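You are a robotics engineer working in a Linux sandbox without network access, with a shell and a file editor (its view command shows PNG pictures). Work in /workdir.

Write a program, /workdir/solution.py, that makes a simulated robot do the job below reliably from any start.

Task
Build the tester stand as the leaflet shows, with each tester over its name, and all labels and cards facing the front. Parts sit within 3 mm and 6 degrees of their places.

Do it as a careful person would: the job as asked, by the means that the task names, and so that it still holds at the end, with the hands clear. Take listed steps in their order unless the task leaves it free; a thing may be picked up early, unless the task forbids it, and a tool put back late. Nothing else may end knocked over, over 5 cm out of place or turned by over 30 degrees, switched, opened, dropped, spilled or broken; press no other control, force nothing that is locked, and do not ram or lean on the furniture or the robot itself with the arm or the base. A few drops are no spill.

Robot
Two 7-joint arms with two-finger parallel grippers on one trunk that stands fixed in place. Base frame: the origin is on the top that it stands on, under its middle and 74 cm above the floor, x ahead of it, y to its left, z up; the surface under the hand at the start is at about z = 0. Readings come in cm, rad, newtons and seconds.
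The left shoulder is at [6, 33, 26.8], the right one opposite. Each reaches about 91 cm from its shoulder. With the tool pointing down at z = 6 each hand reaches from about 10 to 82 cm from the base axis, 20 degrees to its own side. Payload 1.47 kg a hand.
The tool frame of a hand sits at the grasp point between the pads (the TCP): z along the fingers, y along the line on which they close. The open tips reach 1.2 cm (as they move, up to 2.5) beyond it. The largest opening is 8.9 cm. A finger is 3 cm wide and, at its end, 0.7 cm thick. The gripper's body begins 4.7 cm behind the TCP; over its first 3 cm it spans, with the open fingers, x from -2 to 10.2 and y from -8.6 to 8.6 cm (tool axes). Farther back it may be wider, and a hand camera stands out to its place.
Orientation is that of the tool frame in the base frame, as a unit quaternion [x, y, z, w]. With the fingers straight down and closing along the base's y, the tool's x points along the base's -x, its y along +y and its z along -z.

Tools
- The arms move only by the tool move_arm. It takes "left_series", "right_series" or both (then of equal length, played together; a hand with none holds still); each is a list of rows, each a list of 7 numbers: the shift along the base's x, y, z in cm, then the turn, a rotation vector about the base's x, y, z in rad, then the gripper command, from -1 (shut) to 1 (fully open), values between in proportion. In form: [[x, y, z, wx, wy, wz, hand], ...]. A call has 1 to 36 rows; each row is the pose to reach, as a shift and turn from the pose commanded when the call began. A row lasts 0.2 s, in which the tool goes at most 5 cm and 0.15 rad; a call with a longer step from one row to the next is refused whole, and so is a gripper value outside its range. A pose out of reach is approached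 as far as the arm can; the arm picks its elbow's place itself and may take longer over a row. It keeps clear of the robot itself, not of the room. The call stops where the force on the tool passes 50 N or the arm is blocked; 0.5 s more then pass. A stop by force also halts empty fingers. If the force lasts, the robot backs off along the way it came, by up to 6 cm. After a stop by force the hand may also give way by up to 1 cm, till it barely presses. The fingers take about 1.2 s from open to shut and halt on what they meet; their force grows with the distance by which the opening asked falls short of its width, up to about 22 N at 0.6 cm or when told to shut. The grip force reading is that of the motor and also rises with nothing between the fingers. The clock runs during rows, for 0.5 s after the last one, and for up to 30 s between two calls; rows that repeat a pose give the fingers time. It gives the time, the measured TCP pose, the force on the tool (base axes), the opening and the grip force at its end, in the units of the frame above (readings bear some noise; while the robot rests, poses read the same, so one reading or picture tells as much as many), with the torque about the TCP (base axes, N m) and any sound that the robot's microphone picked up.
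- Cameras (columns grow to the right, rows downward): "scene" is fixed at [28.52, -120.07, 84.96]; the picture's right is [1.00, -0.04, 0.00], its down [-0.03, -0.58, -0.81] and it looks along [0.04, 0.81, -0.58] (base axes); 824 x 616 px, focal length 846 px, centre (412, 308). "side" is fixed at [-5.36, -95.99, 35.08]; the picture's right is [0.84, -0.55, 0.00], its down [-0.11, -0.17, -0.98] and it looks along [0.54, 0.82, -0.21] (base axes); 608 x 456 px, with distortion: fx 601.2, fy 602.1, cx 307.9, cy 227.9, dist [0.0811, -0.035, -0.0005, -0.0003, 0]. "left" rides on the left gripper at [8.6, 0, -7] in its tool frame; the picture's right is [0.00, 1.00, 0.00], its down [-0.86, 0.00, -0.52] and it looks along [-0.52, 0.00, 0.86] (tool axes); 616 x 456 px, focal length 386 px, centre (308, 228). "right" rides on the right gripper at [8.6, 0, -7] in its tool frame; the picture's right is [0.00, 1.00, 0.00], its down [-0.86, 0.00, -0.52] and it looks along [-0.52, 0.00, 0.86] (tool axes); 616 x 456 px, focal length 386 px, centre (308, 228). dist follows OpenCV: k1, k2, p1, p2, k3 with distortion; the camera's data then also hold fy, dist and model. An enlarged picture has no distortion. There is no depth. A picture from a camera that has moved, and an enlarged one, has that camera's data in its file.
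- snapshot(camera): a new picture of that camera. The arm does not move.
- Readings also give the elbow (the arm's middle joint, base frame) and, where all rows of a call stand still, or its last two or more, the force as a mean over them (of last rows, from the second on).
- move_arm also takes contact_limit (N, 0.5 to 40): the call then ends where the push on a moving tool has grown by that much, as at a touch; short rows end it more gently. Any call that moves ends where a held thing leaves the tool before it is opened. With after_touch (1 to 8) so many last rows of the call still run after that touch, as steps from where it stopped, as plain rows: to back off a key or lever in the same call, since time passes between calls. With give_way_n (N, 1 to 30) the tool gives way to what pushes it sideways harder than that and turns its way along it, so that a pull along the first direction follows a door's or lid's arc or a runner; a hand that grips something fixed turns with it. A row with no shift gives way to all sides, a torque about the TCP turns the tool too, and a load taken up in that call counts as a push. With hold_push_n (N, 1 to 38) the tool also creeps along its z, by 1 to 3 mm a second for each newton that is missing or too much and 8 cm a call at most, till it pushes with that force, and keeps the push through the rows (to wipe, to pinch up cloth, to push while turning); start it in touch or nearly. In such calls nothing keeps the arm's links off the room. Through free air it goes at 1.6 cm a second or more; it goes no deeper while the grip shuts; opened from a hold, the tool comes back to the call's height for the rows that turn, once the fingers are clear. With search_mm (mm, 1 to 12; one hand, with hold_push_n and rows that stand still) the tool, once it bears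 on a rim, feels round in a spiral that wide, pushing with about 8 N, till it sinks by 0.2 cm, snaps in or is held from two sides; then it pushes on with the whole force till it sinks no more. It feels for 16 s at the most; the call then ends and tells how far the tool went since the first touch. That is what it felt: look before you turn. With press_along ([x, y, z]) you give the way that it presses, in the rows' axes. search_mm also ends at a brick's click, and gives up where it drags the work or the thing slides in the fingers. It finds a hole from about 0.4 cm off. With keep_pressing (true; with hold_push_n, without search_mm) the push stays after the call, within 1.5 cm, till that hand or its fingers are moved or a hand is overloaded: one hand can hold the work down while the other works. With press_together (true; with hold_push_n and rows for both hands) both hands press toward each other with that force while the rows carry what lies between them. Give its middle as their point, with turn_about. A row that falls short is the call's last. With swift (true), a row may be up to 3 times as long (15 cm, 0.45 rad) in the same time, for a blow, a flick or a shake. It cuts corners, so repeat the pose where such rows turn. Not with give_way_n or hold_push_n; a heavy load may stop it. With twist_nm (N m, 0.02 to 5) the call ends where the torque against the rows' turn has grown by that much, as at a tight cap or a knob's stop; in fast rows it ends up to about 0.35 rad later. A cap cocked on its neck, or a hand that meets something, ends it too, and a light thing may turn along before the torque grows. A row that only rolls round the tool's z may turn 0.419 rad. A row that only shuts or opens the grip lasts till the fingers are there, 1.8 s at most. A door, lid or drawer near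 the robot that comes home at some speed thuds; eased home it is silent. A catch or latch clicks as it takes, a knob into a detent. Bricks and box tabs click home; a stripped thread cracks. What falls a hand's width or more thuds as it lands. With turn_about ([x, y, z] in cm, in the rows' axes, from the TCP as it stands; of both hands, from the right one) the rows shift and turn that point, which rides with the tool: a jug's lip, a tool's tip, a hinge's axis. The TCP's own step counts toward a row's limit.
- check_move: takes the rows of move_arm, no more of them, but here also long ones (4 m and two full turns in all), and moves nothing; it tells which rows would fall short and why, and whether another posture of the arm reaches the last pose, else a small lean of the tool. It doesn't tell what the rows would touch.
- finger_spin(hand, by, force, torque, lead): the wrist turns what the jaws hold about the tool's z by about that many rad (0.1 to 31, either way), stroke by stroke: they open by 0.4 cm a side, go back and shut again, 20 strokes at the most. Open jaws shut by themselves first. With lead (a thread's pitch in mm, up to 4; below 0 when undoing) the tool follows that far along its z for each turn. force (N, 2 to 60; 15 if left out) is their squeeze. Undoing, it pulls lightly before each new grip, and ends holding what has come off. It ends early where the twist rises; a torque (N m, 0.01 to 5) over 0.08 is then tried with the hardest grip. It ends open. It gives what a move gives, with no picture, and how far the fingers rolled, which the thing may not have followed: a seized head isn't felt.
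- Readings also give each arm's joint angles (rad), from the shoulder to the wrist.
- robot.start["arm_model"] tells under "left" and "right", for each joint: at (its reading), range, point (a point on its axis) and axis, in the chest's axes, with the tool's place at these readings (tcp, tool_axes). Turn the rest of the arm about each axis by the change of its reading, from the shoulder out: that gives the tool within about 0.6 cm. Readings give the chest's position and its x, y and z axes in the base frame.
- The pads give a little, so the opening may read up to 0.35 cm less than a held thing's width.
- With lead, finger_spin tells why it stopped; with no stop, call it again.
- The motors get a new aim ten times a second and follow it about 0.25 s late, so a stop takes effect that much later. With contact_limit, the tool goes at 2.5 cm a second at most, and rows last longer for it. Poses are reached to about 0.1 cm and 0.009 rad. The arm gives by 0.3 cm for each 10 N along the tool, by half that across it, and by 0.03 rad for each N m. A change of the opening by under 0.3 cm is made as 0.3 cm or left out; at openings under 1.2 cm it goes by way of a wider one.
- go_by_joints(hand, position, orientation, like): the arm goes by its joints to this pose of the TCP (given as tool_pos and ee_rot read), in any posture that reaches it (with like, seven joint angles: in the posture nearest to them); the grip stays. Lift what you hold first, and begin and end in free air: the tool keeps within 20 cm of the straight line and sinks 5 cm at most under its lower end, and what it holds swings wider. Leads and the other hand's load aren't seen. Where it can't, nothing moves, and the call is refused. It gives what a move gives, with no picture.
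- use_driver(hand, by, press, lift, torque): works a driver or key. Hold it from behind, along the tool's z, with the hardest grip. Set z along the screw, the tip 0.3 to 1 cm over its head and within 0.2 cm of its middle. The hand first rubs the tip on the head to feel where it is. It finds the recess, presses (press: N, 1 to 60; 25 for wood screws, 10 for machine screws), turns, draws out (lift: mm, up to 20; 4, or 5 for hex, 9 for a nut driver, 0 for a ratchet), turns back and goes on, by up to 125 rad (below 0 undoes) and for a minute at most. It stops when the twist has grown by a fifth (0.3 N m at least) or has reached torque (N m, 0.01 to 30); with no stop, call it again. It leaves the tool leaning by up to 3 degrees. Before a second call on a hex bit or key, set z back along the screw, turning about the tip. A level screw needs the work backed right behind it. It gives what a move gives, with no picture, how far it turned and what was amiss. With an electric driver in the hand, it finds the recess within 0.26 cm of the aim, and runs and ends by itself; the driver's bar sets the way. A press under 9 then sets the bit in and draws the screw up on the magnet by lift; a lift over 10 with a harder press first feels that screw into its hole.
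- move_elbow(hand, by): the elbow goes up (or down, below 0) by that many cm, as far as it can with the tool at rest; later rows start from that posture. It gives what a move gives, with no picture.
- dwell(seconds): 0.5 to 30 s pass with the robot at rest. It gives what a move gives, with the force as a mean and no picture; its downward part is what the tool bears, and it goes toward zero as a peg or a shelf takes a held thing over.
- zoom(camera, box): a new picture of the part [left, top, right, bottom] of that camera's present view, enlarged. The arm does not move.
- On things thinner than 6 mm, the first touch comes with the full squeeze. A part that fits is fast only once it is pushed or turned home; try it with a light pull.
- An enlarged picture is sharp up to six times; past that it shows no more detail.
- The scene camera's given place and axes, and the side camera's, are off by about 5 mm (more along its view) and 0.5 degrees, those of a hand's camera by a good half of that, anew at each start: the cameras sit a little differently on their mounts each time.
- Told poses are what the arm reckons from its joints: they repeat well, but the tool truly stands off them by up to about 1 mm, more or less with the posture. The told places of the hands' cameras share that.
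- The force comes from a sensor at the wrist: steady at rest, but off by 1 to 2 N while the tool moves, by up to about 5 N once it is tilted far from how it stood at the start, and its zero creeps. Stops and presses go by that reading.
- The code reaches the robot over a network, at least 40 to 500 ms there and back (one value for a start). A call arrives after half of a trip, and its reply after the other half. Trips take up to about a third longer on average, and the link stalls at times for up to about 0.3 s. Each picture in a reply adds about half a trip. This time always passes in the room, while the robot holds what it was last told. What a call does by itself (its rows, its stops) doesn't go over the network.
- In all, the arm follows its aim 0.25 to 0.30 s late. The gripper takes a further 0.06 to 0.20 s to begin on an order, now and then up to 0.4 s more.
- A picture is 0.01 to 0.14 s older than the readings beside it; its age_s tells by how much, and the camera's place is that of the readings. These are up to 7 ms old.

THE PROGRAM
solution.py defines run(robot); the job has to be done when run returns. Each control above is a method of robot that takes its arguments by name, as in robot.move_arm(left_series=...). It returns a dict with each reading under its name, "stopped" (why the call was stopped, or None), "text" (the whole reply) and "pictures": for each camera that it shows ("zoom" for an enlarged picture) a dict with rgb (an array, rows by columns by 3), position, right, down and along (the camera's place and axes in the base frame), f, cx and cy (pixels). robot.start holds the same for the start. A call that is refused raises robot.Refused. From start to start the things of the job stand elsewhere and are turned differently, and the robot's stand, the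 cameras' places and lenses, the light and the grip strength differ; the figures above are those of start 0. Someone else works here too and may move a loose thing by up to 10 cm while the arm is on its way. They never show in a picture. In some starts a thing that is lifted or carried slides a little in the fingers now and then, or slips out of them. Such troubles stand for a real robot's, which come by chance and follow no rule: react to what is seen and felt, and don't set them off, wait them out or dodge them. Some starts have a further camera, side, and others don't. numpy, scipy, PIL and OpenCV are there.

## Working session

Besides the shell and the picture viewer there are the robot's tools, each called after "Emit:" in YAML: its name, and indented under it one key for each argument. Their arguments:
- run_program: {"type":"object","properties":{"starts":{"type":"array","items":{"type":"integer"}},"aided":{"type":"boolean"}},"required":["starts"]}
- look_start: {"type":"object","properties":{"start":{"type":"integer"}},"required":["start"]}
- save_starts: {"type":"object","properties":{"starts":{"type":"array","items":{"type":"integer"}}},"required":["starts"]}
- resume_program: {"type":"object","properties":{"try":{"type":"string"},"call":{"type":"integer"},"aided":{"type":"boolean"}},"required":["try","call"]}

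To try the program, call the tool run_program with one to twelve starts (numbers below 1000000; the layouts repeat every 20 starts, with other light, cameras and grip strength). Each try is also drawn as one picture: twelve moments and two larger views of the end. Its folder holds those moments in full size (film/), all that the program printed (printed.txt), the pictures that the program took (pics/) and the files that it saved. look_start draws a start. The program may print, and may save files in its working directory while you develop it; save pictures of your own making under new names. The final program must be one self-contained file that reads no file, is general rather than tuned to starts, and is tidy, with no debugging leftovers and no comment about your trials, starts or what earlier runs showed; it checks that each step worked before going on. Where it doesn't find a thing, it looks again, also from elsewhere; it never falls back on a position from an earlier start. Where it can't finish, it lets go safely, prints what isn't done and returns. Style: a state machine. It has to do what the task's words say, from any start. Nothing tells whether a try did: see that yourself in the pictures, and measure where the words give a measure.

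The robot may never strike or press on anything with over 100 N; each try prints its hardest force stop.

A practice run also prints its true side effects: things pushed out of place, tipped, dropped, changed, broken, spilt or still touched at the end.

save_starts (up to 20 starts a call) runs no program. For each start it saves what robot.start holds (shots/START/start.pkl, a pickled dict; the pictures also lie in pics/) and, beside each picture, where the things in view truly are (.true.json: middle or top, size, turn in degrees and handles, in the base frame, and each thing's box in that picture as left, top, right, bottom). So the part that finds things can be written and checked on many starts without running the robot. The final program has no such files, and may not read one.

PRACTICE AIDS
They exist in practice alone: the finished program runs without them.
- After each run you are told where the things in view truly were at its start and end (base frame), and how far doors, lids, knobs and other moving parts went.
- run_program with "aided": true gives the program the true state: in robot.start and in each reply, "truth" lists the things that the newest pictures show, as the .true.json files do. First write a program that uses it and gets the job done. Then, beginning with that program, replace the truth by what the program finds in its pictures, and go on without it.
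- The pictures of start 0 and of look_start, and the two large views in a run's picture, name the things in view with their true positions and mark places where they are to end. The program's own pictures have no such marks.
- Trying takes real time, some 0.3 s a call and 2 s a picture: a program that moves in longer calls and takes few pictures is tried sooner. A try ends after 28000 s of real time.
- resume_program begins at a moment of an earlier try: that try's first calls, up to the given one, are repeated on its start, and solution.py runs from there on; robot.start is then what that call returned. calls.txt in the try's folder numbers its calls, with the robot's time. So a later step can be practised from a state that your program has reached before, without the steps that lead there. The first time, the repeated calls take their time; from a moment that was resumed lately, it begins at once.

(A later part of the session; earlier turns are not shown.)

```bash
cd /workdir && cat src/d_fit.py src/e_parts.py
```

```text
# ---------------------------------------------------------------- fitting shapes to pictures

class Placed:
    """Anything whose pose T can be estimated: a thing, a camera's mount or an arm's error."""

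    def __init__(self, T=None, shape=None):
        self.T = np.eye(4) if T is None else T
        self.shape = shape

    def hides(self, points, eye, margin):
        back = inverse(self.T)
        return self.shape.hides(carry(back, points), carry(back, eye), margin)


class Mount(Placed):
    """How a camera truly sits on its hand and, once it is calibrated, how it renders white."""

    def __init__(self):
        super().__init__()
        self.white = None


class View:
    """One picture, the pose of its camera and the parts of the robot that may hide things."""

    def __init__(self, picture, side, mount=None, error=None, limbs=()):
        self.rgb, self.side = np.asarray(picture["rgb"], np.float32), side
        self.f, self.centre = picture["f"], np.array([picture["cx"], picture["cy"]]) - 0.5
        self.size = np.array(self.rgb.shape[1::-1])
        axes = np.column_stack([picture[key] for key in ("right", "down", "along")])
        self.told = pose(picture["position"], Rotation.from_matrix(axes).as_matrix())
        self.mount, self.error, self.limbs = mount or Mount(), error or Placed(), list(limbs)
        self.blurs = {}

    @property
    def camera(self):
        return self.error.T @ self.told @ self.mount.T

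    @property
    def eye(self):
        return self.camera[:3, 3]

    def project(self, points):
        """Pixels and depths of points in the base frame."""
        local = carry(inverse(self.camera), points)
        depth = np.maximum(local[..., 2], 1e-3)
        return self.centre + self.f * local[..., :2] / depth[..., None], depth

    def rays(self, pixels):
        flat = (np.asarray(pixels, float) - self.centre) / self.f
        return np.concatenate([flat, np.ones_like(flat[..., :1])], axis=-1) @ self.camera[:3, :3].T

    def within(self, pixels, border=0.0):
        return np.all((pixels >= border) & (pixels <= self.size - 1 - border), axis=-1)

    def blurred(self, sigma):
        sigma = 0.7 * 2 ** max(0, round(np.log2(sigma / 0.7)))
        if sigma not in self.blurs:
            self.blurs[sigma] = cv2.GaussianBlur(self.rgb, (0, 0), sigma)
        return self.blurs[sigma]

    def slope(self, points):
        """How the pixels of points change with their places: n x 2 x 3."""
        pixels, depth = self.project(points)
        axes = self.camera[:3, :3].T
        return (self.f * axes[:2] - (pixels - self.centre)[..., None] * axes[2]) / depth[:, None, None]


def sample(image, pixels):
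    flat = np.asarray(pixels, np.float32).reshape(-1, 2)
    padded = np.zeros((len(flat) // 1024 + 1, 1024, 2), np.float32)
    padded.reshape(-1, 2)[:len(flat)] = flat
    values = cv2.remap(image, padded, None, cv2.INTER_LINEAR, borderMode=cv2.BORDER_REPLICATE)
    return values.reshape(-1, *image.shape[2:])[:len(flat)].reshape(pixels.shape[:-1] + image.shape[2:])


class EdgeMatch:
    """The edges that a picture shows near the contour of a thing, up to reach (cm) away."""

    TAPS, PEAKS = 29, 4

    def __init__(self, view, thing, reach, others):
        self.view, self.thing = view, thing
        eye = view.eye
        local, across, weight = thing.shape.contour(carry(inverse(thing.T), eye), view.f)
        points = carry(thing.T, local)
        pixels, depth = view.project(points)
        keep = view.within(pixels, 4) & (depth > 3)
        for other in view.limbs + [other for other in others if other is not thing]:
            keep[keep] = ~other.hides(points[keep], eye, 0.06)
        self.local, self.weight, self.pixels, self.whole = local[keep], weight[keep], pixels[keep], weight.sum()
        self.scale = view.f / depth[keep]
        if len(self.local):
            self.normal = unit((across[keep] @ thing.T[:3, :3].T @ view.camera[:3, :3])[:, :2])
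            self.find_peaks(reach)

    def find_peaks(self, reach):
        half = self.TAPS // 2
        self.span = np.maximum(reach * self.scale, 2.0)
        step = np.maximum(self.span / (half - 2), 0.5)
        sideways = self.normal[:, ::-1] * [1, -1] * np.maximum(0.04 * self.scale, 0.7)[:, None]
        offsets = np.arange(-half, half + 1) * step[:, None]
        line = self.pixels[:, None] + offsets[..., None] * self.normal[:, None]
        image = self.view.blurred(0.7 * np.median(step))
        profile = np.mean([sample(image, line + k * sideways[:, None]) for k in range(-2, 3)], axis=0)
        change = np.linalg.norm(profile[:, 2:] - profile[:, :-2], axis=-1) / np.minimum(step, 1)[:, None]
        change /= np.sqrt(np.maximum(profile[:, 1:-1].mean(axis=-1), 30) / 130)
        before, middle, after = change[:, :-2], change[:, 1:-1], change[:, 2:]
        peak = (middle > before) & (middle >= after) & self.view.within(line[:, 2:-2], 1)
        best = np.argsort(-middle * peak, axis=1)[:, :self.PEAKS]
        before, middle, after, peak, offsets = (np.take_along_axis(v, best, 1) for v in (
            before, middle, after, peak, offsets[:, 2:-2]))
        bend = np.minimum(before - 2 * middle + after, -1e-6)
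        self.found = offsets + step[:, None] * np.clip(0.5 * (before - after) / bend, -0.5, 0.5)
        floor = np.maximum(7.0, 0.25 * middle[:, :1])
        self.belief = peak * middle ** 3 / (middle ** 3 + floor ** 3)

    def gaps(self, width):
        """For each point, the way (px) to its likely edge and the trust in that edge."""
        points = carry(self.thing.T, self.local)
        way = self.found - dot(self.view.project(points)[0] - self.pixels, self.normal)[:, None]
        odds = self.belief * np.exp(-0.5 * (way / width[:, None]) ** 2)
        total = odds.sum(axis=1)
        return points, dot(odds, way) / np.maximum(total, 1e-9), total / (total + 0.15)


def fit(views, things, free, reaches=(0.6, 0.3, 0.15, 0.1), others=()):
    """Adjusts the poses in free till the things' contours lie on the pictures' edges.

    free maps each pose holder to its likely error (3 shifts in cm, 3 turns in degrees), in its
    own frame or, given as a pair, in another frame. Returns the remaining errors likewise.
    """
    holders = list(free)
    frames = [free[h][1] if isinstance(free[h], tuple) and len(free[h]) == 2 else h.T for h in holders]
    spreads = [free[h][0] if isinstance(free[h], tuple) and len(free[h]) == 2 else free[h] for h in holders]
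    units = np.tile([1, 1, 1] + [np.pi / 180] * 3, len(holders))
    prior = np.diag((np.maximum(np.concatenate(spreads), 1e-4) * units) ** -2.0)
    starts = [inverse(frame) @ holder.T for frame, holder in zip(frames, holders)]
    x, normal = np.zeros(len(prior)), prior
    for reach in reaches:
        matches = [EdgeMatch(view, thing, reach, [*things, *others]) for view in views for thing in things]
        for share in (0.6, 0.45, 0.3, 0.22, 0.22):
            normal, pull = prior.copy(), -prior @ x
            for match in matches:
                if not len(match.local):
                    continue
                view, width = match.view, np.maximum(share * match.span, 0.7)
                points, way, trust = match.gaps(width)
                slope = np.einsum("ni,nij->nj", match.normal, view.slope(points))
                rows = np.zeros((len(points), len(x)))
                for holder, sign, outer in ((match.thing, 1, np.eye(4)), (view.error, -1, np.eye(4)),
                                            (view.mount, -1, view.error.T @ view.told)):
                    if holder in free:
                        i = 6 * holders.index(holder)
                        frame = outer @ frames[i // 6] @ pose(x[i:i + 3])
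                        rows[:, i:i + 3] = sign * slope @ frame[:3, :3]
                        rows[:, i + 3:i + 6] = sign * np.cross(points - frame[:3, 3], slope) @ frame[:3, :3]
                weight = trust * match.weight / (1.0 + (0.03 * match.scale) ** 2 + width ** 2)
                normal += rows.T @ (rows * weight[:, None])
                pull += rows.T @ (way * weight)
            x += np.linalg.solve(normal, pull)
            for i, holder in enumerate(holders):
                holder.T = frames[i] @ twist(x[6 * i:6 * i + 6]) @ starts[i]
    errors = np.sqrt(np.diag(np.linalg.inv(normal))) / units
    return {holder: errors[6 * i:6 * i + 6] for i, holder in enumerate(holders)}


def tally(views, thing, others, slack=0.05):
    """How much of a thing's contour lies on edges, how much of it is visible and how much there is."""
    got = visible = whole = 0.0
    for view in views:
        match = EdgeMatch(view, thing, 3 * slack, others)
        whole += match.whole
        if len(match.local):
            close = np.abs(match.found) < np.maximum(slack * match.scale, 1.0)[:, None]
            got += match.weight @ np.minimum(1.5 * (match.belief * close).max(axis=1), 1)
            visible += match.weight.sum()
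    return got, visible, whole


def support(views, thing, others=(), slack=0.05, least=0.0):
    """The share of a thing's visible contour that lies on edges; the least share of it counts as visible."""
    got, visible, whole = tally(views, thing, others, slack)
    return got / max(visible, least * whole, 10.0)


def evidence(views, thing, others):
    """How much more of a thing's visible contour lies on edges than off them."""
    got, visible, _ = tally(views, thing, others)
    return 2 * got - visible


def is_clear(view, thing, others):
    """Whether a picture has a good part of a thing's place in sight."""
    _, visible, whole = tally([view], thing, others)
    return visible > 0.4 * whole


def best_fit(views, thing, tries, others, enough):
    """Fits a thing from each try (pose, likely error, reaches) till one is good enough. Returns the best support."""
    best, best_pose = 0.0, thing.T
    for thing.T, spread, reaches in tries:
        fit(views, [thing], {thing: spread}, reaches, others)
        score = support(views, thing, others)
        if score > best + 0.02:
            best, best_pose = score, thing.T
        if best > enough:
            break
    thing.T = best_pose
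    return best


# ---------------------------------------------------------------- the kit

STAND_TOP = 2.4
BACK_ROW, MIDDLE_ROW, FRONT_ROW = 4.23, -0.19, -4.4
SOCKET_X, POCKET_X = 9.18, 7.22
CHAMFER = 0.125
TOUCH_SPAN = 1.5
FINGERS_DOWN = pose(turn=[[0, -1, 0], [-1, 0, 0], [0, 0, -1]])

# Colours as shares of the stand's white.
SLATE, GOLD, YELLOW, PLUM = (0.32, 0.38, 0.44), (0.76, 0.61, 0.27), (0.75, 0.64, 0.17), (0.23, 0.11, 0.17)
WINE, BROWN, SKY, WHITE = (0.29, 0.13, 0.16), (0.5, 0.35, 0.24), (0.31, 0.4, 0.48), (0.72, 0.73, 0.74)
ORANGE, GREEN, PAPER, SHEEN = (0.53, 0.29, 0.17), (0.27, 0.37, 0.34), (0.64, 0.61, 0.55), (0.98, 1.02, 1.12)


@dataclass
class Grasp:
    """The tool's pose in a part's frame, the width between the pads and how much it is disliked.

    The fingers come down play cm wider than that, rolled aside by an angle that the part follows as they shut.
    """
    tool: np.ndarray
    width: float
    cost: float
    play: float = 1.8
    roll: float = 0.0

    @property
    def approach_opening(self):
        return round(min(self.width + self.play, OPEN), 1)

    @property
    def release_opening(self):
        return round(self.width + min(self.play, 1.0), 1)

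    def entry(self):
        pivot = shift(z=finger_tip(self.width) - 0.5)
        return self.tool @ pivot @ spin(EX, self.roll) @ inverse(pivot)

    def cramped(self):
        """Its variants for tight spots."""
        rolled = [(play, way * roll, rise) for way in (1, -1)
                  for play, roll, rise in ((1.2, 10, 0), (1.2, 10, 0.22), (1.8, 10, 0), (1.8, 20, 0))]
        return [Grasp(self.tool @ shift(z=-rise), self.width, self.cost + abs(roll) / 10 + 3 * rise, play, roll)
                for play, roll, rise in [(1.0, 0, 0), *rolled]]


class Touch(Grasp):
    """The two fingertips, width apart, set on a part's upper face to drag it."""


def grasps(widths, points, bite, leans):
    """Pinches at the given points, bite cm up the pads, leaning about the line on which they close.

    widths maps the hand's turn (0: its camera in front) to the part's width there and a cost.
    A point is an offset from the part's axis toward the camera, a height and a cost.
    """
    found = []
    for (turn, (width, cost)), (offset, height, extra), lean in itertools.product(widths.items(), points, leans):
        tool = spin(EZ, turn) @ shift(0, -offset, height) @ spin(EX, lean) @ FINGERS_DOWN @ shift(z=bite - finger_tip(width))
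        found.append(Grasp(tool, width, cost + extra + abs(lean) / 40))
    return found


def low_grasps(shape, widths, height):
    """Pinches for a part that lies on its side, with the fingers' ends just above the floor.

    The patch that the pads' lower corners then cover lies at the given height of the part.
    """
    found = []
    leans = [lean * way for lean in (45, 60, 90, 115, 135) for way in (1, -1)]
    for (turn, width), lean, gap in itertools.product(widths.items(), leans, (0.4, 0.6, 0.8)):
        below_axis = shape.bounds[1][1 if turn % 180 == 0 else 0] - gap
        cos, sin = np.cos(np.radians(lean)), abs(np.sin(np.radians(lean)))
        bite = (below_axis - 1.5 * abs(cos)) / sin
        patch = np.sqrt(2) * cos * (1.5 * sin - bite * abs(cos))
        if below_axis > 0.09:
            found += grasps({turn: width}, [(0, height - patch, 3 * gap)], bite, [lean])
    return found


def upended(height):
    """The turn that swaps a part's foot and top."""
    return shift(z=height) @ spin(EX, 180)


def both_ways(width, depth, depth_cost):
    return {0: (width, 0), 180: (width, 0), 90: (depth, depth_cost), 270: (depth, depth_cost)}


class Thing(Placed):
    """Something in the room, with the latest pictures that showed it where it is now.

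    colours maps each colour that it has to the range of heights at which it shows.
    """

    reversible = False

    def __init__(self, name, shape, T=None, colours=()):
        super().__init__(T, shape)
        self.name, self.known, self.views = name, False, []
        self.colours = colours if isinstance(colours, dict) else dict.fromkeys(colours, (-np.inf, np.inf))
        self.corners = box_corners(*shape.bounds)
        self.height = shape.bounds[1][2]

    def skin(self):
        return self.shape.hull()

    @property
    def fallen(self):
        return bool(tilt(self.T) > 20)

    def middle(self):
        return carry(self.T, EZ * self.height / 2)

    def edge_on(self, eye):
        """Whether it is a card that shows little but its edge from a place; so seen, it looks like a slot."""
        thin = np.ptp(self.corners[:, 1]) < 0.5
        return thin and abs(unit(eye - self.middle()) @ self.T[:3, 1]) < 0.25

    def paint(self, T, points):
        """Each colour that it has at a pose, and at which of the points (in its own frame) that may show."""
< truncated 63 characters >< high)) for colour, (low, high) in self.colours.items()]

    def displacement(self, A, B):
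        """How far the thing's corners at one pose are from its corners at another."""
        gaps = np.linalg.norm(carry(A, self.corners)[:, None] - carry(B, self.corners), axis=-1)
        alike = self.reversible | (self.corners[:, None, 2] == self.corners[:, 2])
        return np.where(alike, gaps, np.inf).min(axis=1).max()


class Part(Thing):
    """A thing with a seat in the stand's frame, which it enters at the height of the mouth.

    label gives the half width and the range of heights of the writing on its front, if it has one.
    It is let go drop above its seat. The low holds are for when it has fallen over;
    then it is easily taken for being turned by one of the lookalikes.
    """

    def __init__(self, name, shape, seat, mouth, holds, colours=(), label=None, drop=0.0, low_holds=(), lookalikes=()):
        super().__init__(name, shape, colours=colours)
        self.seat, self.depth, self.grasps = pose(seat), mouth - seat[2], holds
        self.label, self.drop, self.low_grasps, self.lookalikes = label, drop, list(low_holds), lookalikes
        self.stands_alone = bool(self.corners[-1, 1] > 0.5)
        self.on_stand = None

    @property
    def seated(self):
        return self.on_stand is not None

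    def flanks(self):
        """The directions, in its frame, that can point up when it lies on its side."""
        return [EY, -EY] + [EX, -EX] * self.stands_alone

    def touches(self):
        """Ways to set the fingertips, one behind the other along the part, on the face that it turns up."""
        size, up = np.ptp(self.corners, axis=0), uppermost(self.T)
        along = max((axis for axis in np.eye(3) if not axis @ up), key=lambda axis: axis @ size)
        for share, way, lean in itertools.product((0, -0.22, 0.22), (1, -1), (0, -20, 20, -40, 40)):
            point = EZ * self.height / 2 + share * size * along
            near = self.skin[np.abs((self.skin - point) @ along) < 1.7] - point
            face = pose(point + up * (near @ up).max(), np.column_stack([np.cross(way * along, -up), way * along, -up]))
            tip = shift(1.5 * np.sign(lean), 0, -finger_tip(TOUCH_SPAN))
            yield Touch(face @ spin(EY, lean) @ tip, TOUCH_SPAN, 2 * abs(share) + abs(lean) / 40, play=0.0)

    def label_points(self, face, count):
        """A grid on the front (face 1) or back (face -1), where the writing would be."""
        half_width, low, high = self.label
        x, z = np.meshgrid(np.linspace(-half_width, half_width, count), np.linspace(low, high, count))
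        return np.stack([x, -face * self.shape.face_depth(x, z), z], axis=-1)


class Post(Part):
    """Both its ends are alike. It mirrors its surroundings, so it has a colour only when it lies under the lights."""

    reversible = True

    def paint(self, T, points):
        return [(SHEEN, np.ones(len(points), bool))] if 50 < tilt(T) < 130 else []


def make_stand():
    shape = Blocks().add_box((22.4, 11.2, STAND_TOP), radius=0.13, foot_weight=0.1)
    for side in (-1, 1):
        shape.add_square_hole((side * SOCKET_X, BACK_ROW, STAND_TOP), (1.66, 1.46), CHAMFER)
    shape.add_square_hole((0, MIDDLE_ROW, STAND_TOP), (5.92, 4.52), CHAMFER)
    shape.add_square_hole((0, FRONT_ROW, STAND_TOP), (7.19, 0.29), CHAMFER)
    shape.add_oval_hole((-POCKET_X, MIDDLE_ROW, STAND_TOP), (4.08, 2.35), 2.68, CHAMFER)
    shape.add_oval_hole((POCKET_X, MIDDLE_ROW, STAND_TOP), (4.43, 2.67), 3.18, CHAMFER)
    return Thing("stand", shape)


def make_card_board():
    """The board with the holders, less the edges at its back, which the header card hides."""
    shape = Blocks().add_box((20, 17, 0.8), radius=0.15, foot_weight=0.1)
    for size, at in (((18.9, 1.76, 3.0), (0, 6.22)), ((8.2, 1.8, 1.3), (0, -5.8)),
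                     ((2.8, 2.6, 2.1), (-6.5, -0.5)), ((2.8, 2.6, 2.1), (6.5, -0.5))):
        shape.add_box(size, (*at, 0.8), 0.12, weight=0.1 if size[0] > 10 else 0.3, foot_weight=0.1)
    shape.edges = shape.edges[shape.edges[:, 1] < 4.5]
    return Thing("card board", shape, colours=[SLATE])


def make_tester_board():
    return Thing("tester board", Blocks().add_box((18, 17, 0.6), radius=0.15, foot_weight=0.1), colours=[SLATE])


def make_backdrop():
    """The space behind the work that the hands keep out of, for the sake of what stands there."""
    shape = Blocks()
    shape.boxes = [(np.array([x, -90, -1]), np.array([70, 90, z]))
                   for x, z in ((1.5, 7.2), (6, 11.8), (10, 15), (12.5, 19), (15.5, 23), (18.5, 27))]
    return Thing("backdrop", shape)


def make_basket():
    """The basket, with the edges of its front half, its lip and what lies in it."""
    shape = Blocks().add_box((29.7, 22.6, 7.0), (0, 11.3, 0), foot_weight=0.4)
    shape.edges = shape.edges[shape.edges[:, 1] < 12]
    shape.boxes += list(np.array([((-15.1, -0.35, 6), (15.1, 22.8, 7)), ((-12.5, 2.5, 0), (12.5, 20.5, 8.5))]))
    return Thing("basket", shape)


def make_leaflet():
    """The leaflet on its easel, in steps, with the edges round its lower half."""
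    shape, (_, back, up) = Blocks(), spin(EX, -30)[:3, :3].T
    shape.boxes = [(np.array([-21, z * up[1] / up[2], 0]), np.array([21, 19.3, z + 1.5])) for z in np.arange(0, 26, 1.5)]
    shape.add_line(-21 * EX + 0.3 * up, 21 * EX + 0.3 * up, -back, -up, detail=5.0)
    for side in (-EX, EX):
        shape.add_line(21 * side, 21 * side + 15 * up, -back, side, detail=5.0)
    return Thing("leaflet", shape)


def make_trunk():
    shape = Blocks().add_box((10.6, 10.6, 7.9)).add_box((19.4, 5.4, 2.2), (-2.4, 0, 7.9))
    for z in range(10, 40, 3):
        shape.add_box((6.0, 4.6, 3.0), (-0.5 * (z - 8), 0, z))
    return Thing("trunk", shape)


def make_post(name, side):
    shape = Blocks().add_box((0.56, 0.42, 10), weight=0.5, foot_weight=1)
    for flange in (-1, 1):
        shape.add_box((1.6, 0.49, 10), (0, flange * 0.455, 0), 0.08, foot_weight=1)
    widths = both_ways(1.6, 1.4, 0.3)
    holds = grasps(widths, [(0, 8.2, 0)], 1.7, (0, 15, -15, 30, -30, 45, -45, 60, -60))
    low_holds = [grasp for height in (5.0, 7.0, 8.8) for grasp in low_grasps(shape, widths, height)]
    return Post(name, shape, (side * SOCKET_X, BACK_ROW, 0.4), STAND_TOP, holds,
                low_holds=low_holds, lookalikes=[spin(EZ, 90)])


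def make_header():
    shape = Blocks().add_box((17.6, 0.3, 17.0))
    shape.add_line(np.array([-8.8, -0.15, 0.5]), np.array([8.8, -0.15, 0.5]), -EY, -EY)
    holds = grasps({90: (0.3, 0), 270: (0.3, 0)}, [(0, 15.0, 0)], 2.0, (0, -12, 12, -24))
    return Part("header card", shape, (0, BACK_ROW, STAND_TOP), 10.6, holds, [PLUM, PAPER], (6.0, 12.4, 16.2))


def make_ticket():
    shape = Blocks().add_box((7.0, 0.2, 3.8), foot_weight=1)
    holds = [grasp for x in (2.4, -2.4, 2.8, -2.8, 3.1, -3.1) for grasp in grasps(
        {90: (0.2, 0), 270: (0.2, 0)}, [(x, 3.3, x * x / 12)], 0.6, np.sign(x) * np.array([7, 10, 12, 15, 18, 22]))]
    return Part("price ticket", shape, (0, FRONT_ROW, 1.2), STAND_TOP, holds, [YELLOW, PAPER], (2.6, 1.9, 3.4), 0.7)


def make_plinth():
    shape = Blocks().add_box((5.8, 4.4, 3.2), radius=0.16, foot_weight=0.7)
    shape.add_oval_hole((0, 0, 3.2), (4.13, 2.645), 2.7, CHAMFER)
    widths = both_ways(5.8, 4.4, 0)
    holds = grasps(widths, [(0, 2.3, 0), (0, 2.7, 0.3)], 0.9, (0, 11, 15, -15, 22, 30, -30, 45, -45))
    holds += grasps(widths, [(0.8, 2.7, 0.5)], 0.9, (7,))
    low_holds = grasps(widths, [(0, 1.6, 0)], 0.9, (90, -90)) + grasps(widths, [(0, 0.7, 0)], 0.9, (135, -135, 180))
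    return Part("plinth", shape, (0, MIDDLE_ROW, 1.6), STAND_TOP, holds, [GOLD],
                low_holds=low_holds, lookalikes=[upended(3.2)])


def make_tester(name, shape, body, cap, seat, mouth, hold_height):
    def widths(height):
        return both_ways(*np.round(2 * np.max(list(shape.half_widths(height + np.linspace(-1.4, 1.4, 9))), axis=1), 1), 0)

    leans = (0, 12, 15, -15, 20, 25, 30, -30, 35, -38, 45, -45, 60, -60)
    holds = grasps(widths(hold_height), [(0, hold_height, 0)], 1.7, leans)
    low_holds = [grasp for height in np.linspace(1.5, hold_height, 4) for grasp in low_grasps(shape, widths(height), height)]
    colours = {body: (0, shape.cap_from), cap: (shape.cap_from, np.inf)}
    label = (1.0, 0.3 * shape.bounds[1][2], 0.58 * shape.bounds[1][2])
    return Part(name, shape, seat, mouth, holds, colours, label, low_holds=low_holds)


NIGHT_LOTION = Bottle([(0, 1.77, 1.06), (0.12, 1.86, 1.14), (0.4, 1.93, 1.21), (1.5, 1.99, 1.24), (5.0, 2.02, 1.25),
                       (6.6, 2.0, 1.25), (7.4, 1.96, 1.23), (7.9, 1.87, 1.2), (8.25, 1.68, 1.19), (8.55, 1.33, 1.12),
                       (8.75, 1.07, 1.07), (10.45, 1.02, 1.02), (10.55, 1.0, 1.0), (10.6, 0.88, 0.88)], 2.62, 8.72, 2.0)
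HAND_LOTION = Bottle([(0, 1.78, 0.91), (0.12, 1.88, 1.0), (0.4, 1.94, 1.07), (1.5, 1.96, 1.11), (3.0, 1.94, 1.09),
                      (4.2, 1.85, 1.08), (5.4, 1.83, 1.06), (6.6, 1.85, 1.02), (7.4, 1.9, 1.0), (8.0, 1.94, 1.02),
                      (8.6, 1.79, 1.0), (9.2, 1.57, 0.97), (9.53, 1.35, 0.96), (9.65, 1.11, 0.8), (9.72, 0.44, 0.28)],
                     2.62, 7.88, 2.3)
FOOT_TALC = Bottle([(0, 1.88, 0.99), (0.12, 2.07, 1.18), (0.4, 2.16, 1.28), (1.3, 2.12, 1.28), (2.5, 2.06, 1.27),
                    (3.3, 1.93, 1.19), (4.1, 1.8, 1.14), (4.8, 1.71, 1.11), (5.4, 1.72, 1.1), (6.0, 1.93, 1.19),
                    (6.6, 2.05, 1.29), (8.27, 2.03, 1.29), (8.4, 1.95, 1.21), (8.47, 0.58, 0.43)], 2.84, 6.56, 2.23)


class Kit:
    """The things of the job; parts lists them in the order of the leaflet's steps."""

    def __init__(self):
        self.stand, self.card_board, self.tester_board = make_stand(), make_card_board(), make_tester_board()
        self.backdrop, self.trunk = make_backdrop(), make_trunk()
        self.scenery = {make_basket(): self.stand, make_leaflet(): self.tester_board}
        self.posts = [make_post("right post", 1), make_post("left post", -1)]
        self.header, self.plinth, self.ticket = make_header(), make_plinth(), make_ticket()
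        self.testers = [
            make_tester("night lotion", NIGHT_LOTION, WINE, BROWN, (0, MIDDLE_ROW, 3.3), 4.8, 6.3),
            make_tester("foot talc", FOOT_TALC, SKY, WHITE, (POCKET_X, MIDDLE_ROW, 0.9), STAND_TOP, 7.3),
            make_tester("hand lotion", HAND_LOTION, ORANGE, GREEN, (-POCKET_X, MIDDLE_ROW, 0.9), STAND_TOP, 7.6)]
        self.parts = [*self.posts, self.header, self.plinth, *self.testers, self.ticket]
        self.holders = {self.posts[0]: shift(6.5, -0.5, 0.8), self.posts[1]: shift(-6.5, -0.5, 0.8),
                        self.header: shift(0, 6.22, 0.8), self.ticket: shift(0, -5.8, 0.8)}

    def things(self, *but):
        return [thing for thing in (self.stand, self.card_board, self.tester_board, *self.parts)
                if thing.known and thing not in but]

    def back(self):
        """How far back the stand and the boards reach."""
        return max((carry(base.T, base.corners)[:, 0].max() for base in self.things(*self.parts)), default=38.0)

    def known_scenery(self):
        return [thing for thing in self.scenery if thing.known]

    def obstacles(self, *but):
        """What the hands keep clear of; the backdrop recedes once all the scenery in it is known."""
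        scenery = self.known_scenery()
        self.backdrop.T = shift(self.back() + 12 * (len(scenery) == len(self.scenery)))
        return self.things(*but) + scenery + [self.backdrop, self.trunk]

    def home(self, part):
        return self.card_board if part in self.holders else self.tester_board

    def likely_place(self, thing):
        if thing in self.scenery:
            return np.array([self.back() + 2, 1.2 * self.scenery[thing].T[1, 3], 0])
        if isinstance(thing, Part) and self.home(thing).known:
            return self.home(thing).middle()
        board = self.home(thing) if isinstance(thing, Part) else thing
        return np.array([27.0, {self.stand: 0, self.card_board: 26, self.tester_board: -24}[board], 0])

    def floor(self, thing, places):
        """The heights of the tops that a thing would rest on with its middle over the places."""
        heights = np.zeros(np.shape(places)[:-1])
        for base in self.things(*self.parts) if isinstance(thing, Part) else ():
            top = base.shape.boxes[0][1]
            heights = np.where(np.all(np.abs(carry(inverse(base.T), places)[..., :2]) < top[:2], axis=-1), top[2], heights)
        return heights

    def set_on_floor(self, thing, T):
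        """A pose moved up or down till the thing rests on the top below its middle."""
        return raised(T, self.floor(thing, carry(T, EZ * thing.height / 2)) - carry(T, thing.skin)[:, 2].min())

    def laid_flat(self, thing, T):
        """The pose nearest to a given one at which a thing rests on a face."""
        about = pose(carry(T, EZ * thing.height / 2))
        return self.set_on_floor(thing, about @ turn_onto(T[:3, :3] @ uppermost(T), EZ) @ inverse(about) @ T)

    def has_room(self, thing):
        """Whether a fallen thing's pose is possible, in that it does not reach deep into another thing."""
        core = carry(thing.T, thing.skin)
        return not thing.fallen or all(other.shape.distance(carry(inverse(other.T), core)).min() > -0.4
                                       for other in self.things(thing))

    def sockets(self, part):
        """The poses that a holder or the stand would give a part."""
        kin = [part] + [post for post in self.posts if part in self.posts and post is not part]
        return ([self.card_board.T @ self.holders[p] for p in kin if p in self.holders and self.card_board.known]
                + [self.stand.T @ p.seat for p in kin if p in self.parts and self.stand.known])

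    def seats(self, part):
        seat = self.stand.T @ part.seat
        return [seat] if part.label else [seat, seat @ spin(EZ, 180)]

    def mates(self, part):
        """The parts that take a part up."""
        return {self.header: self.posts, self.testers[0]: [self.plinth]}.get(part, [])

    def seat_line(self, part, like):
        """The seat of a part, the same way round as a given pose, under the mouth as that really is."""
        seat = self.stand.T @ part.seat
        mates = [mate for mate in self.mates(part) if mate.seated]
        if mates:
            tops = np.array([carry(mate.T, EZ * mate.height) for mate in mates])
            seat[:2, 3] = tops.mean(axis=0)[:2]
            if len(tops) == 2:
                across = carry(inverse(seat), tops[0]) - carry(inverse(seat), tops[1])
                seat = seat @ spin(EZ, np.degrees(np.arctan(across[1] / across[0])))
        return seat if seat[:3, 0] @ like[:3, 0] > 0 else seat @ spin(EZ, 180)

    def follow_stand(self):
        for part in self.parts:
            if part.seated:
                part.T = self.stand.T @ part.on_stand
```

```bash
cd /workdir && cat src/f_robot.py src/g_find.py
```

```text
# ---------------------------------------------------------------- the robot

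SIDES = ("left", "right")
ROWS_PER_CALL = 36
ELBOW_HEIGHT = 50.0
DRAG_PUSH = 3.0
BRISK, GENTLE = (4.0, 7.5), (1.3, 4.5)
HOME_POSTURE = np.radians([30, -40, -35, 114, -22, 100, -121])


class Trouble(Exception):
    """A step did not work as meant."""


def other(side):
    return SIDES[1 - SIDES.index(side)]


def wrapped(degrees):
    return (degrees + 180) % 360 - 180


def hand_yaw(tool):
    """The hand's turn about the vertical; 0 with its camera toward the robot."""
    return np.degrees(np.arctan2(-tool[0, 1], tool[1, 1]))


def hand_pose(at, yaw=0.0, lean=0.0):
    return pose(at) @ spin(EZ, yaw - 90) @ spin(EX, lean) @ FINGERS_DOWN


@dataclass
class Leg:
    """A straight move of the tool, during which it turns about the vertical by the given angle."""
    start: np.ndarray
    end: np.ndarray
    turn: float = 0.0

    def poses(self, shares):
        rest = step_between(self.start, pose(self.end[:3, 3], (spin(EZ, -self.turn) @ self.end)[:3, :3]))
        poses = [stepped(self.start, share * rest) for share in shares]
        for share, T in zip(shares, poses):
            T[:3, :3] = spin(EZ, share * self.turn)[:3, :3] @ T[:3, :3]
        return poses

    def count(self, cm, degrees):
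        rest = apart(self.start, spin(EZ, -self.turn) @ self.end)[1]
        return int(max(apart(self.start, self.end)[0] / cm, (abs(self.turn) + rest) / degrees)) + 1

    def even(self, cm, degrees):
        count = self.count(cm, degrees)
        return self.poses(np.arange(1, count + 1) / count)

    def eased(self, cm, degrees):
        count = self.count(cm, degrees)
        pace = np.minimum(1, (1 + np.minimum(np.arange(count + 2), np.arange(count + 2)[::-1])) / 3)
        return self.poses(np.cumsum(pace) / pace.sum()) + [self.end]


class Rig:
    """The two arms and their cameras."""

    def __init__(self, robot):
        self.robot, self.reply = robot, robot.start
        self.opening = {side: OPEN for side in SIDES}
        self.mount = {side: Mount() for side in SIDES}
        self.lens, self.on_tool, self.shoulder, self.roll_sign = {}, {}, {}, {}
        for side in SIDES:
            self.lens[side] = View(robot.start["pictures"][side], side)
            self.on_tool[side] = inverse(self.tool(side)) @ self.lens[side].told
            model = robot.start["arm_model"][side]
            self.shoulder[side] = np.add(robot.start["chest position"], model["point"][0])
            self.roll_sign[side] = -np.sign(np.dot(model["axis"][6], self.tool(side)[:3, 2]))

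    def tool(self, side):
        return pose(self.reply[side + "_tool_pos"], Rotation.from_quat(self.reply[side + "_ee_rot"]).as_matrix())

    def home(self, side):
        return hand_pose((34, 1.45 * self.shoulder[side][1], 40), 60 * np.sign(self.shoulder[side][1]))

    def width(self, side):
        return float(np.clip(self.reply[side + "_grip_width"], 0, OPEN))

    def roll(self, side):
        return np.degrees(self.reply[side + "_joint angles"][6])

    def rows(self, side, start, poses):
        rows, last = [], np.zeros(3)
        for T in poses:
            step = step_between(start, T)
            options = step[3:] + 2 * np.pi * np.outer((0, -1, 1), unit(step[3:]))
            last = options[np.argmin(np.linalg.norm(options - last, axis=1))]
            rows.append([*map(float, step[:3]), *map(float, last), 2 * self.opening[side] / OPEN - 1])
        return rows

    def reaches(self, side, legs):
        poses = [T for leg in legs for T in leg.even(25, 50)]
        try:
            reply = self.robot.check_move(**{side + "_series": self.rows(side, self.tool(side), poses)})
        except self.robot.Refused:
            return False
        return "fall short" not in reply["text"]

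    def play(self, side, poses, **options):
        """Moves through the poses, one a row. Returns why the arm stopped early, or None."""
        start = self.tool(side)
        while poses:
            count = sum(1 for _ in itertools.takewhile(lambda T: apart(start, T)[1] < 165, poses[:ROWS_PER_CALL]))
            rows = self.rows(side, start, poses[:count])
            self.reply = self.robot.move_arm(**{side + "_series": rows}, **options)
            start, poses = poses[count - 1], poses[count:]
            if self.reply["stopped"]:
                return self.reply["stopped"]
            distance, angle = apart(start, self.tool(side))
            if distance > 0.8 or angle > 3:
                return "fell short"
        return None

    def follow(self, side, legs, pace=BRISK):
        stopped = self.play(side, [T for leg in legs for T in leg.eased(*pace)])
        sag = ELBOW_HEIGHT - self.reply[side + "_elbow"][2]
        if sag > 8 and not stopped:
            self.reply = self.robot.move_elbow(hand=side, by=float(sag))
        return stopped

    def weight(self, side):
        return -self.reply[side + "_contact_force"][2]

    def feel(self, side, target, pace, force):
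        """Goes straight to the target, pace cm a row, but no further than a touch."""
        return self.play(side, Leg(self.tool(side), target).even(pace, 3), contact_limit=force)

    def rub(self, side, target):
        """Goes level to the target with a light push downward, in short strokes, till something holds it back."""
        for stop in Leg(self.tool(side), target).even(2.5, 20):
            here = self.tool(side)
            self.play(side, Leg(here, raised(stop, here[2, 3] - stop[2, 3])).even(0.5, 4),
                      hold_push_n=DRAG_PUSH, press_along=[0, 0, -1])
            if self.reply["stopped"] or np.linalg.norm(self.reply[side + "_contact_force"][:2]) > 2 * DRAG_PUSH:
                break

    def in_home_posture(self, side):
        return np.abs(HOME_POSTURE - self.reply[side + "_joint angles"]).max() < 0.15

    def take_home_posture(self, side):
        """Goes home by the joints, which unwinds the wrist and lifts the elbow."""
        home = self.home(side)
        turn = Rotation.from_matrix(home[:3, :3]).as_quat()
        try:
            self.reply = self.robot.go_by_joints(
                hand=side, position=home[:3, 3].tolist(), orientation=turn.tolist(), like=HOME_POSTURE.tolist())
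        except self.robot.Refused as refusal:
            if apart(self.tool(side), home)[0] > 3:
                raise Trouble(f"the {side} arm can't get out of the way") from refusal

    def grip(self, side, opening):
        self.opening[side] = opening
        self.play(side, [self.tool(side)])

    def viewpoint(self, side, target, distance, yaw, lean, off_axis=0.0):
        """The tool pose at which the camera has the target that far away, off_axis degrees from its middle."""
        turn = hand_pose((0, 0, 0), yaw, lean)
        seen = carry(self.on_tool[side] @ spin(EX, off_axis), EZ * distance)
        return pose(target - carry(turn, seen)) @ turn

    def arm(self, side):
        shoulder = self.shoulder[side]
        return Arm([shoulder * (1, 1, 0), shoulder, self.reply[side + "_elbow"], carry(self.tool(side), -EZ * WRIST)])

    def view(self, side, picture, error):
        hands = [Placed(self.tool(s), gripper_shape(self.width(s), s != side)) for s in SIDES]
        return View(picture, side, self.mount[side], error, hands + [self.arm(s) for s in SIDES])

    def snapshot(self, side, error=None):
        return self.view(side, self.robot.snapshot(camera=side)["pictures"][side], error)

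    def close_up(self, side, points, margin=1.0, error=None):
        """An enlarged picture of what surrounds the points."""
        lens = self.lens[side]
        lens.told, lens.mount = self.tool(side) @ self.on_tool[side], self.mount[side]
        pixels, depth = lens.project(np.atleast_2d(points))
        pad = margin * lens.f / np.median(depth)
        low, high = np.clip([pixels.min(axis=0) - pad, pixels.max(axis=0) + pad], 0, lens.size)
        size = lens.size * np.clip(np.max((high - low) / lens.size), 1 / 6, 1)
        if size[0] > 0.9 * lens.size[0]:
            return self.snapshot(side, error)
        corner = np.clip((low + high - size) / 2, 0, lens.size - size)
        reply = self.robot.zoom(camera=side, box=[int(v) for v in (*corner, *(corner + size))])
        return self.view(side, reply["pictures"]["zoom"], error)


# ---------------------------------------------------------------- finding things

WORK_AREA = np.array([8.0, -62.0]), np.array([54.0, 62.0])
GRID, SEARCH_RADIUS = 0.5, 22.0
DIRECTIONS = 8
TIPS = (15, 30, 42, 54, 64, 73, 82, 90, 98, 107, 118, 135, 180)
INKED, BLANK = 0.045, 0.025


def colour_match(rgb, colour):
    """How well shares of white match a colour, in light or shade."""
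    level = np.maximum(rgb.max(axis=-1), 0.02)
    tint = np.linalg.norm(rgb / level[..., None] - np.divide(colour, max(colour)), axis=-1)
    return np.exp(-0.5 * ((tint / 0.14) ** 2 + (np.log(level / max(colour)) / 0.6) ** 2))


def in_sight(view, points, others):
    seen = view.within(view.project(points)[0], 2)
    for other in [*view.limbs, *others]:
        seen &= ~other.hides(points, view.eye, 0.05)
    return seen


def has_colours(views, thing, others):
    """Whether the pictures have a thing's colours where they should."""
    matches = []
    for view in views:
        local = thing.shape.surface(carry(inverse(thing.T), view.eye))
        local = local[in_sight(view, carry(thing.T, local), [other for other in others if isinstance(other, Part)])]
        paint = thing.paint(thing.T, local)
        if paint:
            rgb = sample(view.blurred(1.4), view.project(carry(thing.T, local))[0]) / view.mount.white
            matches += list(np.max([colour_match(rgb, colour) * shown for colour, shown in paint], axis=0))
    return len(matches) < 3 or np.mean(matches) > 0.25


def direction_bins(normals):
    return np.arctan2(normals[..., 1], normals[..., 0]) / np.pi * DIRECTIONS


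def edge_nearness(view, known):
    """For each direction, how near each pixel is to an edge across it that no known thing explains."""
    image = 16 * np.sqrt(cv2.GaussianBlur(view.rgb, (0, 0), 1.0))
    slopes = np.stack([cv2.Sobel(image, cv2.CV_32F, 1, 0), cv2.Sobel(image, cv2.CV_32F, 0, 1)])
    strongest = np.linalg.norm(slopes, axis=0).argmax(axis=-1)
    dx, dy = np.take_along_axis(slopes, strongest[None, ..., None], -1)[..., 0]
    edges = cv2.Canny(dx.astype(np.int16), dy.astype(np.int16), 10, 22, L2gradient=True)
    for thing in known:
        for pixel in EdgeMatch(view, thing, 0.2, known).pixels:
            cv2.circle(edges, [int(v + 0.5) for v in pixel], 2, 0, -1)
    direction, near = direction_bins(np.dstack([dx, dy])), []
    for k in range(DIRECTIONS):
        across = np.abs((direction - k + DIRECTIONS / 2) % DIRECTIONS - DIRECTIONS / 2) < 1
        distance = cv2.distanceTransform(np.uint8(~((edges > 0) & across)), cv2.DIST_L2, 3)
        near.append(np.exp(-0.5 * (np.minimum(distance, 20) / 2.5) ** 2))
    return np.array(near) - 0.4 * np.mean(near, axis=0)


class Clues:
    """Rates how well one picture shows a thing at a pose T, moved by each of many shifts."""

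    def __init__(self, view, thing, known):
        self.view, self.thing, self.nearness = view, thing, edge_nearness(view, known)
        self.match = functools.cache(lambda colour: colour_match(view.blurred(1.4) / view.mount.white, colour))

    def pixels(self, points, shifts):
        """Rows and columns of the shifted points, and which of them are in the picture."""
        camera = self.view.camera
        x, y, z = np.float32(carry(inverse(camera), points).T)[:, None] + np.float32(shifts @ camera[:3, :3]).T[..., None]
        scale = np.float32(self.view.f) / np.maximum(z, 1)
        column, row = ((v * scale + float(middle + 0.5)).astype(np.int32) for v, middle in zip((x, y), self.view.centre))
        inside = (column > 0) & (column < self.view.size[0]) & (row > 0) & (row < self.view.size[1])
        return row * inside, column * inside, inside

    def colour(self, T, shifts):
        local = self.thing.shape.surface(carry(inverse(T), self.view.eye))
        paint = self.thing.paint(T, local)
        if not paint:
            return np.ones(len(shifts))
        row, column, inside = self.pixels(carry(T, local), shifts)
        likeness = np.max([self.match(colour)[row, column] * shown for colour, shown in paint], axis=0)
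        return np.minimum(1, 1.5 * (likeness * inside).sum(axis=1) / max(len(local), 1))

    def outline(self, T, shifts):
        local, across, weight = self.thing.shape.contour(carry(inverse(T), self.view.eye), self.view.f)
        some = np.searchsorted(np.cumsum(weight), (np.arange(60) + 0.5) / 60 * weight.sum())
        direction = np.round(direction_bins(across[some] @ T[:3, :3].T @ self.view.camera[:3, :3])).astype(int)
        row, column, inside = self.pixels(carry(T, local[some]), shifts)
        return (self.nearness[direction % DIRECTIONS, row, column] * inside).mean(axis=1)


class Terrain:
    """The heights of what a part may come to rest on, or against, around a place."""

    CELL, CELLS = 0.25, 300

    def __init__(self, middle, things):
        self.middle, self.heights = middle[:2], np.zeros((self.CELLS, self.CELLS), np.float32)
        boxes = [carry(thing.T, box_corners(*box)) for thing in things for box in thing.shape.boxes]
        for corners in sorted(boxes, key=lambda corners: corners[:, 2].max()):
            outline = cv2.convexHull(self.cells(corners[:, :2] - self.middle) + self.CELLS // 2)
            cv2.fillConvexPoly(self.heights, outline, float(corners[:, 2].max()))
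        self.beside = cv2.dilate(self.heights, np.ones((5, 5), np.uint8))

    def cells(self, offsets):
        return np.round(offsets / self.CELL).astype(np.int32)

    def rests(self, thing, T, offsets):
        """Of the level offsets from a pose T, those at which a thing is at rest, each with the height for that."""
        skin = carry(T, thing.skin) - (*self.middle, 0)
        skin = skin[np.argsort(skin[:, 2])]
        tiles = np.round(skin[:, :2] / max(1.2, thing.height / 7))
        under = skin[np.unique(tiles, axis=0, return_index=True)[1]]
        index = ((self.cells(offsets) + self.CELLS // 2) @ [1, self.CELLS])[:, None] + self.cells(under[:, :2]) @ [1, self.CELLS]
        height = (self.heights.take(index) - np.float32(under[:, 2])).max(axis=1)
        touches = height[:, None] + np.float32(under[:, 2]) - self.beside.take(index) < 0.6
        along = under[:, :2] @ unit(T[:2, 2])
        steady = touches[:, along < 0.3].any(axis=1) & touches[:, along > -0.3].any(axis=1)
        return np.c_[offsets, height][steady]


def attitudes(thing, fallen):
    """The ways in which a thing may be turned, with its middle over the origin."""
    if not isinstance(thing, Part):
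        return [spin(EZ, yaw) for yaw in range(-132, -47, 3) if not fallen]
    if fallen:
        rolls = (0, 90)[:len(thing.flanks()) // 2]
        turns = [spin(EZ, yaw) @ spin(EX, tip) @ spin(EZ, roll)
                 for yaw, tip, roll in itertools.product(range(0, 360, 8), TIPS, rolls)
                 if tip <= 90 or not thing.reversible]
    else:
        turns = [spin(EZ, yaw) for yaw in range(0, 180, 12) if thing.stands_alone]
    return [turn @ shift(z=-thing.height / 2) for turn in turns]


def guesses(views, thing, kit, near, fallen):
    """The poses around a place at which the pictures seem to show a thing, the likeliest first."""
    known = kit.things(thing) + kit.known_scenery()
    clues, terrain = [Clues(view, thing, known) for view in views], Terrain(near, known)
    steps = np.arange(-SEARCH_RADIUS, SEARCH_RADIUS + GRID, GRID)
    offsets = np.array(list(itertools.product(steps, steps)))
    offsets = offsets[np.all((offsets + near[:2] > WORK_AREA[0]) & (offsets + near[:2] < WORK_AREA[1]), axis=1)]
    rated = []
    for T in (shift(*near[:2]) @ T for T in attitudes(thing, fallen)):
        shifts = terrain.rests(thing, T, offsets) if isinstance(thing, Part) else np.pad(offsets, ((0, 0), (0, 1)))
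        colour = np.mean([clue.colour(T, shifts) for clue in clues], axis=0)
        shifts, colour = shifts[colour > 0.35], colour[colour > 0.35]
        if len(shifts):
            scores = colour * np.mean([clue.outline(T, shifts) for clue in clues], axis=0)
            rated += [(scores[i], pose(shifts[i]) @ T) for i in np.argsort(-scores)[:6]]
    taken = []
    for score, T in sorted(rated, key=lambda entry: -entry[0]):
        if score > 0.15 and all(thing.displacement(T, other) > 0.9 for other in taken):
            taken.append(T)
            yield T


def ink(view, part, others):
    """The contrast of fine detail on the face that a part turns to the camera; None if it is hidden."""
    eye = carry(inverse(part.T), view.eye)
    points = carry(part.T, part.label_points(-np.sign(eye[1]), 64))
    seen = in_sight(view, points.reshape(-1, 3), others).reshape(64, 64)
    seen = cv2.erode(np.uint8(seen), np.ones((9, 9), np.uint8)) > 0
    if seen.mean() < 0.4 or abs(unit(eye - EZ * part.height / 2)[1]) < 0.15:
        return None
    face = np.log(sample(view.blurred(0.7), view.project(points)[0]).mean(axis=-1) + 10)
    detail = cv2.GaussianBlur(face, (0, 0), 1.2) - cv2.GaussianBlur(face, (0, 0), 1.2, sigmaY=5)
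    return np.percentile(np.abs(detail[seen]), 80)


def shows_print(view, part, others):
    """Whether the face that a part turns to the camera bears its writing; None if that is unclear."""
    contrast = ink(view, part, others)
    return None if contrast is None or BLANK < contrast < INKED else bool(contrast >= INKED)
```

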